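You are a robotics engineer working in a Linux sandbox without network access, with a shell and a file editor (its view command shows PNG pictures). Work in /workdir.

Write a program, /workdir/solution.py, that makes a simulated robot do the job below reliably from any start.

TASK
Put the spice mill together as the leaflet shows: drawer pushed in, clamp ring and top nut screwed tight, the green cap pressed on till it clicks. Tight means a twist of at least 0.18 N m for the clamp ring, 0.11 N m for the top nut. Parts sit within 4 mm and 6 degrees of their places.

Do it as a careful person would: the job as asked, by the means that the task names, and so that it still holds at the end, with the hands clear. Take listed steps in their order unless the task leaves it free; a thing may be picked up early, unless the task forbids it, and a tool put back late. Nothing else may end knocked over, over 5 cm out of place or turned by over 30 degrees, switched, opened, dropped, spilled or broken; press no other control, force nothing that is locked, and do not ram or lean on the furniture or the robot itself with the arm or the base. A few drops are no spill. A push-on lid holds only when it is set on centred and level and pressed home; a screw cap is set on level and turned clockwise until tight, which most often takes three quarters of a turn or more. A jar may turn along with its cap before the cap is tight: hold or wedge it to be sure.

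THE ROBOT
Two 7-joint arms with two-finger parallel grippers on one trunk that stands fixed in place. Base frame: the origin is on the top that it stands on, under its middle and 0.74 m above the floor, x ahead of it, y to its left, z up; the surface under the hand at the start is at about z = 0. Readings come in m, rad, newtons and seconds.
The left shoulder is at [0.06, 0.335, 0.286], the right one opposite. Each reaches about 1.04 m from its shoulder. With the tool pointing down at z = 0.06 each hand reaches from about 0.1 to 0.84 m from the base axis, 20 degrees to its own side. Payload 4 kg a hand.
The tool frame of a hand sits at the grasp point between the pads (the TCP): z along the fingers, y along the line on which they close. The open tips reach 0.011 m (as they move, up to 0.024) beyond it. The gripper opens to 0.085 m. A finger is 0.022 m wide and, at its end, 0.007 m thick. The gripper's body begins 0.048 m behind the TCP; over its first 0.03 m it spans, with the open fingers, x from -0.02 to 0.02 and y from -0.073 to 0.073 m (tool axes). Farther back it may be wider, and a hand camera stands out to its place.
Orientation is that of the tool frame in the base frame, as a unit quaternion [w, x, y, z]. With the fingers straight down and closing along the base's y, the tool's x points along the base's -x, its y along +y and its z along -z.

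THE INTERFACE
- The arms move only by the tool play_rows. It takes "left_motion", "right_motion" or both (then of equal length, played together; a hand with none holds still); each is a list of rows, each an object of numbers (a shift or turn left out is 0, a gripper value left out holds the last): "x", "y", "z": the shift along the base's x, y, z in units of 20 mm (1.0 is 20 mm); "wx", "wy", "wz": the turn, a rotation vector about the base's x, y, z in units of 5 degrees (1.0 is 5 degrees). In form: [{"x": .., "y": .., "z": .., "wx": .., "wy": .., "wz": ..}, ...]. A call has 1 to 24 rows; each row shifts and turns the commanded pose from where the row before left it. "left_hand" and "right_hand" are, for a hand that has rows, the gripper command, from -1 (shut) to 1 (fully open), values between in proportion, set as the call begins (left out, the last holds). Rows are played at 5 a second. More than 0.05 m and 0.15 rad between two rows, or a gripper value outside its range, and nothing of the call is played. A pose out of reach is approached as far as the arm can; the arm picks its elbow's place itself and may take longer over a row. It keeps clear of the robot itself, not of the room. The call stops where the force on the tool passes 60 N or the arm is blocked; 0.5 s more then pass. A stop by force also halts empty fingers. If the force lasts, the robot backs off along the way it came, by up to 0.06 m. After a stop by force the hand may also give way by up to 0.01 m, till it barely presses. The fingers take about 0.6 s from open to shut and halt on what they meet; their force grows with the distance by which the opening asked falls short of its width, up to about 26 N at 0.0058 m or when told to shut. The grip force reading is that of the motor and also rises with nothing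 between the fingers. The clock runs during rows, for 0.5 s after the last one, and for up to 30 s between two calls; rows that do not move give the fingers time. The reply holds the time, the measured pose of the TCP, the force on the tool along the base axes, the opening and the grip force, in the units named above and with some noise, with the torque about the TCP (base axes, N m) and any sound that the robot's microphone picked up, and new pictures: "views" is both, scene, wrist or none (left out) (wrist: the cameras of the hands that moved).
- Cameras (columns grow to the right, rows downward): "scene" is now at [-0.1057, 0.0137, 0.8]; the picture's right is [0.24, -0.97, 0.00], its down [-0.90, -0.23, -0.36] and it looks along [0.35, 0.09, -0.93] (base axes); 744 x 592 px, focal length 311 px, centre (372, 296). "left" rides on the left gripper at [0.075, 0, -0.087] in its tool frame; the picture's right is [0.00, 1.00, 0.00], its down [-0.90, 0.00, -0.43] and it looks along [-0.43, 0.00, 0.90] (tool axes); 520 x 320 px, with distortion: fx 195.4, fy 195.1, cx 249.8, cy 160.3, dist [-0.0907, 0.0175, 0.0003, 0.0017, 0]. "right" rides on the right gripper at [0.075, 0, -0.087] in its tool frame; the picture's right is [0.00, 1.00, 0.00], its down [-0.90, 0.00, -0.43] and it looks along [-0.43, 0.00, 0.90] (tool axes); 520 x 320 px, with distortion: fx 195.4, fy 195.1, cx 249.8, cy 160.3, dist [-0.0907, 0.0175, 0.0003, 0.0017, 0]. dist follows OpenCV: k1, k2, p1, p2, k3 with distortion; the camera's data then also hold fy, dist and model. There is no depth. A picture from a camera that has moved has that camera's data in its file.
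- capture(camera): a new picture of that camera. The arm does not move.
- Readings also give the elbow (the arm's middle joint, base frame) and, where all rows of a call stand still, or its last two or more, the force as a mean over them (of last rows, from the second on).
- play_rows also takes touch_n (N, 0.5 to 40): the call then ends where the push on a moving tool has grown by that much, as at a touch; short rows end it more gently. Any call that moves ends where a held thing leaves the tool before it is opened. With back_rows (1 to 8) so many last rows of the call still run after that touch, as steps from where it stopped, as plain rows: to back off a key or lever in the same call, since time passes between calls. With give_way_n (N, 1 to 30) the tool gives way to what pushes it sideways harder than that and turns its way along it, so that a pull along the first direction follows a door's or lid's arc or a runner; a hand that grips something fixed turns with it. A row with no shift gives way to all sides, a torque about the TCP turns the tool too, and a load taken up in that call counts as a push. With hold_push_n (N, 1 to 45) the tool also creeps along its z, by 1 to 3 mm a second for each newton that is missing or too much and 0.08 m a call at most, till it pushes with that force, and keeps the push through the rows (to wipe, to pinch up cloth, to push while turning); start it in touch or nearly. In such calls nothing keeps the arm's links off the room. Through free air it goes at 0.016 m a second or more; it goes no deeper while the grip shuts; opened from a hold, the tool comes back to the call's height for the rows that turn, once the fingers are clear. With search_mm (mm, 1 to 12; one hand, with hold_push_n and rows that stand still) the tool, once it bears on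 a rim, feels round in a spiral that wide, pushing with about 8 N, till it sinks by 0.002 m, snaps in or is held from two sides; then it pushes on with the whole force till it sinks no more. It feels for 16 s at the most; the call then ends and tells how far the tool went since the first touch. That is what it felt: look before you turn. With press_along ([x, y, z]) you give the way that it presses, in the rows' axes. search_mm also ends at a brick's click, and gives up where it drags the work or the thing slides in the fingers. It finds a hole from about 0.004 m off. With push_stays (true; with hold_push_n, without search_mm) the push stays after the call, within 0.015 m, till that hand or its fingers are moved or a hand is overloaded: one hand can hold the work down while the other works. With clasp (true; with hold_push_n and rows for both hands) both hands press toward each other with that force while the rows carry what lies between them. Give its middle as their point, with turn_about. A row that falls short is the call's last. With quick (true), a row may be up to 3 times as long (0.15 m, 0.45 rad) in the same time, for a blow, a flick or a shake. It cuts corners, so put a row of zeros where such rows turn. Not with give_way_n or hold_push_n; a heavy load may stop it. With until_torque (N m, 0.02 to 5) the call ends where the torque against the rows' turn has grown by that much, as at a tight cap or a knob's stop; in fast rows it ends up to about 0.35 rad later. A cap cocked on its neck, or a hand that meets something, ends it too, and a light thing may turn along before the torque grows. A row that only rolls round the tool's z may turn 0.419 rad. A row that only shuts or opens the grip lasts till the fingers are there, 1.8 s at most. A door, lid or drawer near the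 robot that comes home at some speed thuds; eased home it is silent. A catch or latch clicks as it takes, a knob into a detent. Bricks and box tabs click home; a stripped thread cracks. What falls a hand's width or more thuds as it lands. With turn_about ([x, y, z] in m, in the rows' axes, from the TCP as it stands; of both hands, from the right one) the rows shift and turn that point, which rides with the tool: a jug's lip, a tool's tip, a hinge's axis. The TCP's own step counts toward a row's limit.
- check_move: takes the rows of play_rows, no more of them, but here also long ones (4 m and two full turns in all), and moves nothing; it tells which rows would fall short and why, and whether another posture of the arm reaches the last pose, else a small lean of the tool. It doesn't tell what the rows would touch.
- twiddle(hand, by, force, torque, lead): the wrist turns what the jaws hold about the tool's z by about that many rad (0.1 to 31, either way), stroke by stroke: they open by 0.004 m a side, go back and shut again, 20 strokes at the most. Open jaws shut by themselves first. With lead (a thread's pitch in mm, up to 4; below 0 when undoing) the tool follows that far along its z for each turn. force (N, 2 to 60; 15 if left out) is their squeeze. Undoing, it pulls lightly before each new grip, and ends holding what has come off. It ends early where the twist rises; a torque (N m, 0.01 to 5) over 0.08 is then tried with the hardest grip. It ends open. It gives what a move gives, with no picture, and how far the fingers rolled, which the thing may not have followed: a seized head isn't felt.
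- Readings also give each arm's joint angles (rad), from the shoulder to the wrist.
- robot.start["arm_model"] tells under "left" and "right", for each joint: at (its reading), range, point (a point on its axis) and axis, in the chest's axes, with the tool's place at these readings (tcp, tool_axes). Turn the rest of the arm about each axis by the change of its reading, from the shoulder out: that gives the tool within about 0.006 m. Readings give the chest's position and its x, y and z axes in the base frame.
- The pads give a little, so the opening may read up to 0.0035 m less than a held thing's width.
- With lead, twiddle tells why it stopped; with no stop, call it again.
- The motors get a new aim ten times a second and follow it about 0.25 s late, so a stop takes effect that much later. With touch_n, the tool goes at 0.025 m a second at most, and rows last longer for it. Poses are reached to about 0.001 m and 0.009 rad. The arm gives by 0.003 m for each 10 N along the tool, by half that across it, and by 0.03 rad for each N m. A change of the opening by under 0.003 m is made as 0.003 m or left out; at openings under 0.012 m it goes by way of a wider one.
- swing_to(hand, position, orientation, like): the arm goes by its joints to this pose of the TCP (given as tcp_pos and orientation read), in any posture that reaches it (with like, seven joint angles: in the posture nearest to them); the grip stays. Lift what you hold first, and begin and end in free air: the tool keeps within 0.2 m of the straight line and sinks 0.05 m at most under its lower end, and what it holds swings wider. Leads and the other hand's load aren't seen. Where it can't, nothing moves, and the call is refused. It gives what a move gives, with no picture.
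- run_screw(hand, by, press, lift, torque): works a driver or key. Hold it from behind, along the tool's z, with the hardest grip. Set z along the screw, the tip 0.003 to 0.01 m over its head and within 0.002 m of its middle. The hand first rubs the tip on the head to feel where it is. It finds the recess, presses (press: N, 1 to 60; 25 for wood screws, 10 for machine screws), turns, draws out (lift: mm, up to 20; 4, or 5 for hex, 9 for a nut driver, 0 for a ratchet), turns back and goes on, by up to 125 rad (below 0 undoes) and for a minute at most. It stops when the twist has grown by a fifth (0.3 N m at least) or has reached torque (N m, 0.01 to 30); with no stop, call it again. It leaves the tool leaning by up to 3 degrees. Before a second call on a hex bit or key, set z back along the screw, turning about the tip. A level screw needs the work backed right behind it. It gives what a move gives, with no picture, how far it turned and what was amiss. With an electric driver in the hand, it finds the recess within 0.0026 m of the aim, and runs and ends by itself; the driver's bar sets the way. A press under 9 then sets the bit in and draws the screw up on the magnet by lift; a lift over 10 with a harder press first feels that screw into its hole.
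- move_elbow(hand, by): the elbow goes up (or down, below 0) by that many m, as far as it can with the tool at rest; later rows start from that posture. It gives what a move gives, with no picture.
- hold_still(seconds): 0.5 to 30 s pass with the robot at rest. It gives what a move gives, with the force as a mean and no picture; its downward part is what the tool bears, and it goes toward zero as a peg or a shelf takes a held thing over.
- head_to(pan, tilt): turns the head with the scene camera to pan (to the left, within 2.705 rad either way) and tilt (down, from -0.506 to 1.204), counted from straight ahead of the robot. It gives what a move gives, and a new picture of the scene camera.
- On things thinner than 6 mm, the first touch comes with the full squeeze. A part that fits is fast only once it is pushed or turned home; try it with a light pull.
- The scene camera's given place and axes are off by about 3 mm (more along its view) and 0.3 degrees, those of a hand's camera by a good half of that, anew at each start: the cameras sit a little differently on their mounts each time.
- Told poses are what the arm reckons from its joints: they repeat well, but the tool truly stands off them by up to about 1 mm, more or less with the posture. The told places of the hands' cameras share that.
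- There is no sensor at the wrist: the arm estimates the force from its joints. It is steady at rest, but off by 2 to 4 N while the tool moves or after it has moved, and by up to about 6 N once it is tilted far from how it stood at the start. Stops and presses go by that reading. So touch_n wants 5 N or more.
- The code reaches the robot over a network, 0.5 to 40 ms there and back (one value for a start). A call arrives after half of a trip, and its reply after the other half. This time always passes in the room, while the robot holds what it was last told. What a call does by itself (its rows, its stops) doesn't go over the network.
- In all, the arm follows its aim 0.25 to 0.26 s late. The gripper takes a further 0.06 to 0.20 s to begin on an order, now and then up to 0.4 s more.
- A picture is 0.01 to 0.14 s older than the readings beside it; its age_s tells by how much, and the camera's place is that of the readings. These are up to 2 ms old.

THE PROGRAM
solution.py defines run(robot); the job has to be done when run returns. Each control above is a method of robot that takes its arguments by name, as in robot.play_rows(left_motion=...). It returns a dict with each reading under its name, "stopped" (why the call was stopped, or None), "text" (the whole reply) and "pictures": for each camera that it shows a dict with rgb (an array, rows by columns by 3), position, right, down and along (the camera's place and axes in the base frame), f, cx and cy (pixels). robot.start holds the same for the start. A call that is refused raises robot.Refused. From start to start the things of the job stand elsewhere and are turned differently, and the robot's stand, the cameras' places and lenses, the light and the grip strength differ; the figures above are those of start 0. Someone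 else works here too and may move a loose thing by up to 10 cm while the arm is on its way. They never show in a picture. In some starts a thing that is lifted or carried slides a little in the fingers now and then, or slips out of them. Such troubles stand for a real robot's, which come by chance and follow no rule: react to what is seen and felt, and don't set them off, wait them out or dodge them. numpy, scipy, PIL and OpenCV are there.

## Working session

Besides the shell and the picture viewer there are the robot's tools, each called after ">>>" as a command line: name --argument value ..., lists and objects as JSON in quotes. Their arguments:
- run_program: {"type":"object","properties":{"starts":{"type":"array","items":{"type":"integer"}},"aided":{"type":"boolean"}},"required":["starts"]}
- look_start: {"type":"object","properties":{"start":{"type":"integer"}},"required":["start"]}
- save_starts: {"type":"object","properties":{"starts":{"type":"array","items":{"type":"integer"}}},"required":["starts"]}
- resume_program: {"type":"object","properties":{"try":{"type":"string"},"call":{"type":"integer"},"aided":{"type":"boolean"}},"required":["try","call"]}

Start 0 reads:
time: 0.0
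left_tcp_pos: [0.3967, 0.2324, 0.3038]
left_orientation: [0.0, 0.0, 1.0, 0.0]
left_contact_force: [0.0, 0.0, 0.0]
left_moment: [0.0, 0.0, 0.0]
left_opening: 0.0851
left_finger_force: 0.1
left_joint angles: [-0.075, 0.138, -0.405, 1.733, 0.058, 1.281, 2.8]
left_elbow: [0.1148, 0.3402, 0.7028]
right_tcp_pos: [0.367, -0.0822, 0.3767]
right_orientation: [0.001, 0.0, 1.0, 0.0]
right_contact_force: [0.0, 0.0, 0.0]
right_moment: [0.0, 0.0, 0.0]
right_opening: 0.0851
right_finger_force: 0.1
right_joint angles: [0.421, 0.209, -0.33, 1.41, 0.07, 1.532, 2.395]
right_elbow: [0.1399, -0.3001, 0.6978]
chest position: [0.0002, 0.0, 0.2859]
chest axes: [[1.0, 0.0, 0.0], [0.0, 1.0, 0.0], [0.0, 0.0, 1.0]]
head pan, tilt: [0.246, 1.201]
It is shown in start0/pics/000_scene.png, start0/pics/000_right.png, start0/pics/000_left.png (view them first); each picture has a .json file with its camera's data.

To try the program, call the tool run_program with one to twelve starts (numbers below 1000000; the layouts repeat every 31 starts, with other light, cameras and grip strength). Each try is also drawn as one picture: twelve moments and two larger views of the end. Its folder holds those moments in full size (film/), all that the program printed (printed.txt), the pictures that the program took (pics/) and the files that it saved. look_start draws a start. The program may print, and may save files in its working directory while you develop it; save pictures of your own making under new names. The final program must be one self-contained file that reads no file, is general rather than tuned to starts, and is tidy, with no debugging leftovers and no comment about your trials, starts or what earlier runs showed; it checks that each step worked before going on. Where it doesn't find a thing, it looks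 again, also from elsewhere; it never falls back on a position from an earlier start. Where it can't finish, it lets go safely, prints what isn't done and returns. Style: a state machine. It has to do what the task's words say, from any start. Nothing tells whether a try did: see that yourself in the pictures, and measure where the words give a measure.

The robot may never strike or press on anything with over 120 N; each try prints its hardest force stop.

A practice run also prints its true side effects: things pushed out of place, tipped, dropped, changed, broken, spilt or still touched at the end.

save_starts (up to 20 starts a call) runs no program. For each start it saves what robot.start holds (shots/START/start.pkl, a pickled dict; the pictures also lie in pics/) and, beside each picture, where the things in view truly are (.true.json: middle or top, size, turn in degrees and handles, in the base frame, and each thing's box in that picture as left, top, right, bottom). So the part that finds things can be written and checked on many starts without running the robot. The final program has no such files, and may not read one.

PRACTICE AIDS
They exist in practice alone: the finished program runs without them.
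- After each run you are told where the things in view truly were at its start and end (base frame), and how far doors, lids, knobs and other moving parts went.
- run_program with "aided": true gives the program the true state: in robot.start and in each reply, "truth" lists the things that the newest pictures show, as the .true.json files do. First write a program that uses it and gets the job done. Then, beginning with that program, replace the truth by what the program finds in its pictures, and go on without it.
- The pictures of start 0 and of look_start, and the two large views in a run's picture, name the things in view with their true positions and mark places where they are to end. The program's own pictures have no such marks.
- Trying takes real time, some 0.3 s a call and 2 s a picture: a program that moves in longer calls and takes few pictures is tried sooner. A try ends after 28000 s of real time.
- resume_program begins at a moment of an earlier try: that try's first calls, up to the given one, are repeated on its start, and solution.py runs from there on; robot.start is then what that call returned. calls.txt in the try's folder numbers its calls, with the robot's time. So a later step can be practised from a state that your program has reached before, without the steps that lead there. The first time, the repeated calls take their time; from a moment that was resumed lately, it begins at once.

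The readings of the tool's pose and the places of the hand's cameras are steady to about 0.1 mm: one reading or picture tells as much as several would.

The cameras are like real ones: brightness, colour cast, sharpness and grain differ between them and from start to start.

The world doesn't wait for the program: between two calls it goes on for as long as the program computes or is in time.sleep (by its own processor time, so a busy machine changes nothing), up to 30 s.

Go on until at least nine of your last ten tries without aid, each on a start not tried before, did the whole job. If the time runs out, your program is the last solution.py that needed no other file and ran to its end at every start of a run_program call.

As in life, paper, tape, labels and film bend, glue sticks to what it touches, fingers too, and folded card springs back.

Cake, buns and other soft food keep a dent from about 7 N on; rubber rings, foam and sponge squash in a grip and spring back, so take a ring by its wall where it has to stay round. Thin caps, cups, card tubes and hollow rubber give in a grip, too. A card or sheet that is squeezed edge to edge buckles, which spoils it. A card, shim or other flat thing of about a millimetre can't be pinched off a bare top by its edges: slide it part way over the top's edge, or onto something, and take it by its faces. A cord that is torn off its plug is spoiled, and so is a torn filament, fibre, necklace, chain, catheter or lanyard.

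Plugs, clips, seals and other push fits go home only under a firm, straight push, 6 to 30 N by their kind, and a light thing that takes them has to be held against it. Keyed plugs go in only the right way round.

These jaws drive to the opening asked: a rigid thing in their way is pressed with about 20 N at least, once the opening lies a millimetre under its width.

```bash
cd /workdir; ls -laR . | head -50; cat start0/pics/*.json; nproc; free -g; python3 -V
```

```text
.:
total 16
drwxr-xr-x  4 agent agent 4096 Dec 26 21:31 .
drwxr-xr-x 22 root  root  4096 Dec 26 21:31 ..
drwxr-xr-x  2 agent agent 4096 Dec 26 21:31 pics
drwxr-xr-x  3 agent agent 4096 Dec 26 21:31 start0

./pics:
total 8
drwxr-xr-x 2 agent agent 4096 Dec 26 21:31 .
drwxr-xr-x 4 agent agent 4096 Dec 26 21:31 ..

./start0:
total 12
drwxr-xr-x 3 agent agent 4096 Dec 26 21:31 .
drwxr-xr-x 4 agent agent 4096 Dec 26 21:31 ..
drwxr-xr-x 2 agent agent 4096 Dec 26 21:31 pics

./start0/pics:
total 1276
drwxr-xr-x 2 agent agent   4096 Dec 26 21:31 .
drwxr-xr-x 3 agent agent   4096 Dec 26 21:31 ..
-rw-r--r-- 1 agent agent    271 Jan  1  1970 000_left.json
-rw-r--r-- 1 agent agent 271774 Jan  1  1970 000_left.png
-rw-r--r-- 1 agent agent    272 Jan  1  1970 000_right.json
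-rw-r--r-- 1 agent agent 256044 Jan  1  1970 000_right.png
-rw-r--r-- 1 agent agent    195 Jan  1  1970 000_scene.json
-rw-r--r-- 1 agent agent 751158 Jan  1  1970 000_scene.png
{"position": [0.321, 0.232, 0.3915], "right": [-0.0013, 1.0, 0.0003], "down": [0.9024, 0.0011, 0.4309], "along": [0.4309, 0.0009, -0.9024], "f": 195.4, "cx": 249.8, "cy": 160.3, "fy": 195.1, "dist": [-0.0907, 0.0175, 0.0003, 0.0017, 0], "model": "radial", "age_s": 0.043}{"position": [0.2911, -0.0825, 0.4634], "right": [-0.0014, 1.0, -0.0007], "down": [0.9018, 0.0016, 0.4321], "along": [0.4321, -0.0, -0.9018], "f": 195.4, "cx": 249.8, "cy": 160.3, "fy": 195.1, "dist": [-0.0907, 0.0175, 0.0003, 0.0017, 0], "model": "radial", "age_s": 0.02}{"position": [-0.1057, 0.0137, 0.8], "right": [0.2444, -0.9697, 0.0], "down": [-0.9038, -0.2278, -0.3624], "along": [0.3514, 0.0886, -0.932], "f": 310.8, "cx": 372.0, "cy": 296.0, "age_s": 0.043}2
               total        used        free      shared  buff/cache   available
Mem:               3           0           3           0           0           3
Swap:              0           0           0
Python 3.13.15
```

View /workdir/start0/pics/000_scene.png

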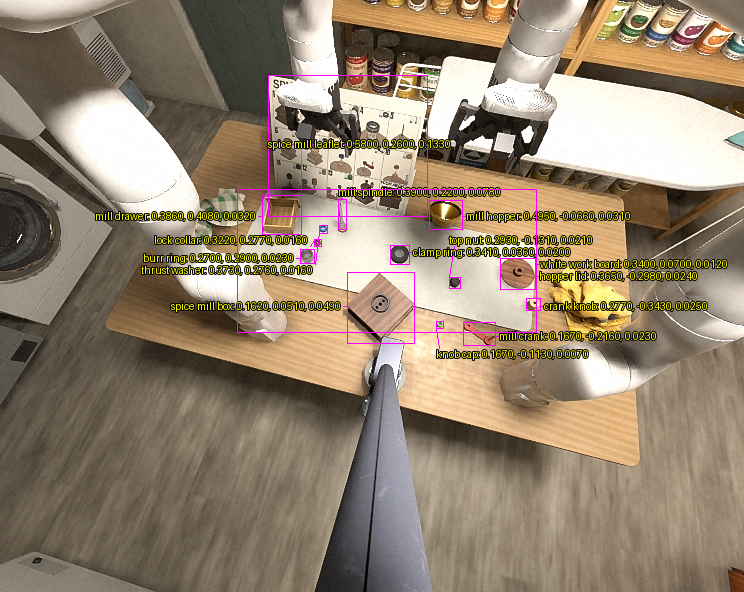

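View /workdir/start0/pics/000_right.png

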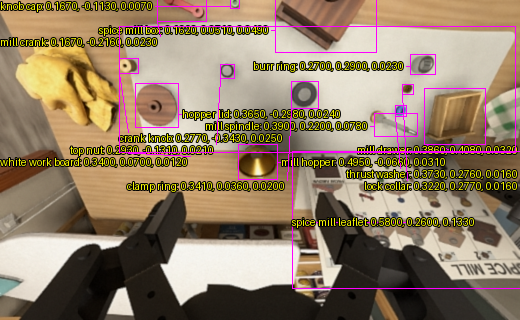

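View /workdir/start0/pics/000_left.png

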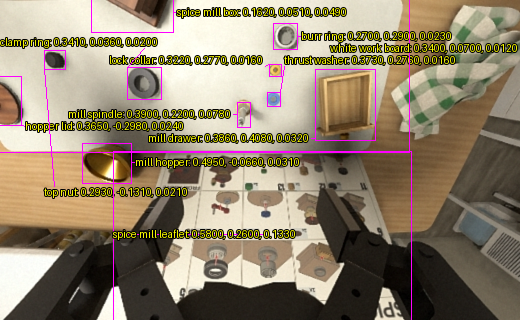

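>>> save_starts --starts '[0,1,2,3,4,5,6,7,8,9,10,11,12,13,14,15]'

```text
shots/0: start.pkl, pics/000_scene.true.json, pics/000_right.true.json, pics/000_left.true.json
shots/1: start.pkl, pics/000_scene.true.json, pics/000_right.true.json, pics/000_left.true.json
shots/2: start.pkl, pics/000_scene.true.json, pics/000_right.true.json, pics/000_left.true.json
shots/3: start.pkl, pics/000_scene.true.json, pics/000_right.true.json, pics/000_left.true.json
shots/4: start.pkl, pics/000_scene.true.json, pics/000_right.true.json, pics/000_left.true.json
shots/5: start.pkl, pics/000_scene.true.json, pics/000_right.true.json, pics/000_left.true.json
shots/6: start.pkl, pics/000_scene.true.json, pics/000_right.true.json, pics/000_left.true.json
shots/7: start.pkl, pics/000_scene.true.json, pics/000_right.true.json, pics/000_left.true.json
shots/8: start.pkl, pics/000_scene.true.json, pics/000_right.true.json, pics/000_left.true.json
shots/9: start.pkl, pics/000_scene.true.json, pics/000_right.true.json, pics/000_left.true.json
shots/10: start.pkl, pics/000_scene.true.json, pics/000_right.true.json, pics/000_left.true.json
shots/11: start.pkl, pics/000_scene.true.json, pics/000_right.true.json, pics/000_left.true.json
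shots/12: start.pkl, pics/000_scene.true.json, pics/000_right.true.json, pics/000_left.true.json
shots/13: start.pkl, pics/000_scene.true.json, pics/000_right.true.json, pics/000_left.true.json
shots/14: start.pkl, pics/000_scene.true.json, pics/000_right.true.json, pics/000_left.true.json
shots/15: start.pkl, pics/000_scene.true.json, pics/000_right.true.json, pics/000_left.true.json
```

>>> look_start --start 1

```text
time: 0.0
left_tcp_pos: [0.4599, -0.0014, 0.3785]
left_orientation: [0.0, 0.0, 1.0, 0.0]
left_contact_force: [0.0, 0.0, 0.0]
left_moment: [0.0, 0.0, 0.0]
left_opening: 0.0853
left_finger_force: 0.1
left_joint angles: [0.646, 0.517, -0.091, 0.941, 0.045, 1.684, 2.423]
left_elbow: [0.2289, 0.2091, 0.6519]
right_tcp_pos: [0.4264, -0.4596, 0.3489]
right_orientation: [0.001, 0.0, 1.0, -0.001]
right_contact_force: [0.0, 0.0, 0.0]
right_moment: [0.0, 0.0, 0.0]
right_opening: 0.0853
right_finger_force: 0.1
right_joint angles: [0.41, 0.241, 0.976, 1.543, -0.199, 1.463, -2.567]
right_elbow: [0.1599, -0.296, 0.693]
chest position: [0.0001, -0.0, 0.2859]
chest axes: [[1.0, 0.0, 0.0], [0.0, 1.0, 0.0], [0.0, 0.0, 1.0]]
head pan, tilt: [-0.321, 1.178]
pictures: runs/002_start1/pics/000_scene.png, runs/002_start1/pics/000_right.png, runs/002_start1/pics/000_left.png
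```

```bash
cd /workdir; cat shots/0/pics/000_scene.true.json; echo; ls -la shots/0/pics; python3 -c "
import pickle
d=pickle.load(open('shots/0/start.pkl','rb'))
for k,v in d.items():
    if k=='pictures':
        for c,p in v.items(): print(c,{a:(b if a!='rgb' else b.shape) for a,b in p.items()})
    else: print(k,repr(v))
"; pip list 2>/dev/null
```

```text
{"time_s": 0.0, "things": [{"name": "spice mill box", "centre": [0.162, 0.051, 0.049], "size": [0.128, 0.128, 0.082], "yaw": -30.0, "tilt": 6, "foot_top_z": [0.0, 0.099], "box": [347, 272, 414, 343]}, {"name": "mill drawer", "centre": [0.386, 0.408, 0.032], "size": [0.098, 0.121, 0.04], "yaw": 101.0, "tilt": 0, "foot_top_z": [0.012, 0.052], "box": [262, 195, 301, 234]}, {"name": "burr ring", "centre": [0.27, 0.29, 0.023], "size": [0.036, 0.036, 0.022], "yaw": -90.0, "tilt": 0, "foot_top_z": [0.012, 0.034], "box": [300, 249, 314, 263]}, {"name": "mill spindle", "centre": [0.39, 0.22, 0.078], "size": [0.023, 0.023, 0.131], "yaw": -90.0, "tilt": 0, "foot_top_z": [0.012, 0.143], "box": [338, 199, 346, 229]}, {"name": "mill hopper", "centre": [0.495, -0.066, 0.031], "size": [0.094, 0.093, 0.046], "yaw": -64.0, "tilt": 18, "foot_top_z": [-0.01, 0.072], "box": [429, 200, 462, 229]}, {"name": "hopper lid", "centre": [0.365, -0.298, 0.024], "size": [0.096, 0.096, 0.024], "yaw": -90.0, "tilt": 0, "foot_top_z": [0.012, 0.036], "box": [500, 258, 535, 289]}, {"name": "thrust washer", "centre": [0.373, 0.276, 0.016], "size": [0.024, 0.024, 0.008], "yaw": -100.0, "tilt": 0, "foot_top_z": [0.012, 0.02], "box": [319, 225, 327, 233]}, {"name": "mill crank", "centre": [0.167, -0.216, 0.023], "size": [0.083, 0.023, 0.046], "yaw": -114.0, "tilt": 0, "foot_top_z": [0.0, 0.046], "box": [463, 322, 495, 345]}, {"name": "lock collar", "centre":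 [0.322, 0.277, 0.016], "size": [0.02, 0.02, 0.008], "yaw": -84.0, "tilt": 0, "foot_top_z": [0.012, 0.02], "box": [314, 239, 321, 246]}, {"name": "crank knob", "centre": [0.277, -0.343, 0.025], "size": [0.026, 0.026, 0.026], "yaw": 23.0, "tilt": 0, "foot_top_z": [0.012, 0.038], "box": [526, 298, 540, 310]}, {"name": "clamp ring", "centre": [0.341, 0.036, 0.02], "size": [0.054, 0.054, 0.016], "yaw": -147.0, "tilt": 0, "foot_top_z": [0.012, 0.028], "box": [390, 245, 409, 264]}, {"name": "top nut", "centre": [0.293, -0.131, 0.021], "size": [0.028, 0.028, 0.017], "yaw": -63.0, "tilt": 0, "foot_top_z": [0.012, 0.029], "box": [449, 277, 460, 288]}, {"name": "knob cap", "centre": [0.167, -0.113, 0.007], "size": [0.016, 0.016, 0.013], "yaw": 119.0, "tilt": 180, "foot_top_z": [0.0, 0.013], "box": [436, 321, 443, 328]}, {"name": "spice mill leaflet", "centre": [0.58, 0.26, 0.133], "size": [0.42, 0.193, 0.265], "yaw": -90.0, "tilt": 0, "foot_top_z": [0.0, 0.265], "box": [268, 75, 427, 216]}, {"name": "white work board", "centre": [0.34, 0.07, 0.012], "size": [0.84, 0.28, 0.023], "yaw": -90.0, "tilt": 0, "foot_top_z": [0.0, 0.023], "box": [237, 189, 536, 332]}]}
total 1256
drwxr-xr-x 2 agent agent   4096 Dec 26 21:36 .
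drwxr-xr-x 3 agent agent   4096 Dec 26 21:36 ..
-rw-r--r-- 1 agent agent    271 Jan  1  1970 000_left.json
-rw-r--r-- 1 agent agent 256122 Jan  1  1970 000_left.png
-rw-r--r-- 1 agent agent   2506 Jan  1  1970 000_left.true.json
-rw-r--r-- 1 agent agent    272 Jan  1  1970 000_right.json
-rw-r--r-- 1 agent agent 233356 Jan  1  1970 000_right.png
-rw-r--r-- 1 agent agent   2594 Jan  1  1970 000_right.true.json
-rw-r--r-- 1 agent agent    195 Jan  1  1970 000_scene.json
-rw-r--r-- 1 agent agent 757766 Jan  1  1970 000_scene.png
-rw-r--r-- 1 agent agent   2610 Jan  1  1970 000_scene.true.json
stopped None
text 'time: 0.0\nleft_tcp_pos: [0.3967, 0.2324, 0.3038]\nleft_orientation: [0.0, 0.0, 1.0, 0.0]\nleft_contact_force: [0.0, 0.0, 0.0]\nleft_moment: [0.0, 0.0, 0.0]\nleft_opening: 0.0851\nleft_finger_force: 0.1\nleft_joint angles: [-0.075, 0.138, -0.405, 1.733, 0.058, 1.281, 2.8]\nleft_elbow: [0.1148, 0.3402, 0.7028]\nright_tcp_pos: [0.367, -0.0822, 0.3767]\nright_orientation: [0.001, 0.0, 1.0, 0.0]\nright_contact_force: [0.0, 0.0, 0.0]\nright_moment: [0.0, 0.0, 0.0]\nright_opening: 0.0851\nright_finger_force: 0.1\nright_joint angles: [0.421, 0.209, -0.33, 1.41, 0.07, 1.532, 2.395]\nright_elbow: [0.1399, -0.3001, 0.6978]\nchest position: [0.0002, 0.0, 0.2859]\nchest axes: [[1.0, 0.0, 0.0], [0.0, 1.0, 0.0], [0.0, 0.0, 1.0]]\nhead pan, tilt: [0.246, 1.201]'
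time 0.0
left_tcp_pos [0.3967, 0.2324, 0.3038]
left_orientation [0.0, 0.0, 1.0, 0.0]
left_contact_force [0.0, 0.0, 0.0]
left_moment [0.0, 0.0, 0.0]
left_opening 0.0851
left_finger_force 0.1
left_joint angles [-0.075, 0.138, -0.405, 1.733, 0.058, 1.281, 2.8]
left_elbow [0.1148, 0.3402, 0.7028]
right_tcp_pos [0.367, -0.0822, 0.3767]
right_orientation [0.001, 0.0, 1.0, 0.0]
right_contact_force [0.0, 0.0, 0.0]
right_moment [0.0, 0.0, 0.0]
right_opening 0.0851
right_finger_force 0.1
right_joint angles [0.421, 0.209, -0.33, 1.41, 0.07, 1.532, 2.395]
right_elbow [0.1399, -0.3001, 0.6978]
chest position [0.0002, 0.0, 0.2859]
chest axes [[1.0, 0.0, 0.0], [0.0, 1.0, 0.0], [0.0, 0.0, 1.0]]
head pan, tilt [0.246, 1.201]
scene {'position': array([-0.1057,  0.0137,  0.8   ]), 'right': array([ 0.2444, -0.9697,  0.    ]), 'down': array([-0.9038, -0.2278, -0.3624]), 'along': array([ 0.3514,  0.0886, -0.932 ]), 'f': 310.8, 'cx': 372.0, 'cy': 296.0, 'age_s': 0.043, 'rgb': (592, 744, 3)}
right {'position': array([ 0.2911, -0.0825,  0.4634]), 'right': array([-1.4e-03,  1.0e+00, -7.0e-04]), 'down': array([0.9018, 0.0016, 0.4321]), 'along': array([ 0.4321, -0.    , -0.9018]), 'f': 195.4, 'cx': 249.8, 'cy': 160.3, 'fy': 195.1, 'dist': array([-0.0907,  0.0175,  0.0003,  0.0017,  0.    ]), 'model': 'radial', 'age_s': 0.02, 'rgb': (320, 520, 3)}
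left {'position': array([0.321 , 0.232 , 0.3915]), 'right': array([-1.3e-03,  1.0e+00,  3.0e-04]), 'down': array([0.9024, 0.0011, 0.4309]), 'along': array([ 4.309e-01,  9.000e-04, -9.024e-01]), 'f': 195.4, 'cx': 249.8, 'cy': 160.3, 'fy': 195.1, 'dist': array([-0.0907,  0.0175,  0.0003,  0.0017,  0.    ]), 'model': 'radial', 'age_s': 0.043, 'rgb': (320, 520, 3)}
arm_model {'left': {'at': [-0.07522, 0.13858, -0.40509, 1.73329, 0.0569, 1.28125, 2.79881], 'range': [[-3.05433, 3.05433], [-2.19911, 2.19911], [-3.05433, 3.05433], [0.03491, 2.53073], [-3.05433, 3.05433], [-2.04204, 2.04204], [-3.05433, 3.05433]], 'point': [[0.06, 0.33, -0.1283], [0.0596, 0.3354, 0.0], [0.0881, 0.3439, 0.2084], [0.1151, 0.3401, 0.4171], [0.3012, 0.2669, 0.3579], [0.3967, 0.2327, 0.3277], [0.3967, 0.2325, 0.1602]], 'axis': [[0.0, 0.0, -1.0], [-0.0752, 0.9972, 0.0], [0.1378, 0.0104, 0.9904], [0.3201, 0.9458, -0.0545], [0.9027, -0.3219, -0.2856], [0.3359, 0.9419, 0.0001], [0.0, 0.0001, -1.0]], 'slides': [False, False, False, False, False, False, False], 'tcp': [0.3967, 0.2325, 0.0182], 'tool_axes': [[-1.0, -0.0001, 0.0], [-0.0001, 1.0, 0.0001], [0.0, 0.0001, -1.0]]}, 'right': {'at': [0.42115, 0.20979, -0.33022, 1.40988, 0.06929, 1.5324, 2.39477], 'range': [[-3.05433, 3.05433], [-2.19911, 2.19911], [-3.05433, 3.05433], [0.03491, 2.53073], [-3.05433, 3.05433], [-2.04204, 2.04204], [-3.05433, 3.05433]], 'point': [[0.06, -0.33, -0.1283], [0.0622, -0.3349, 0.0], [0.1048, -0.3228, 0.2058], [0.1405, -0.3002, 0.412], [0.2889, -0.154, 0.4046], [0.3665, -0.0819, 0.4006], [0.3666, -0.082, 0.2331]], 'axis': [[0.0, 0.0, 1.0], [-0.4089, 0.9126, 0.0], [-0.1901, -0.0851, -0.9781], [-0.6761, 0.7337, 0.0675], [-0.7331, -0.6791, 0.0377], [-0.6796, 0.7336, -0.0017], [-0.0016, 0.0008, 1.0]], 'slides': [False, False, False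, False, False, False, False], 'tcp': [0.3669, -0.0821, 0.0911], 'tool_axes': [[-1.0, -0.0003, -0.0016], [-0.0003, 1.0, -0.0008], [0.0016, -0.0008, -1.0]]}}
```

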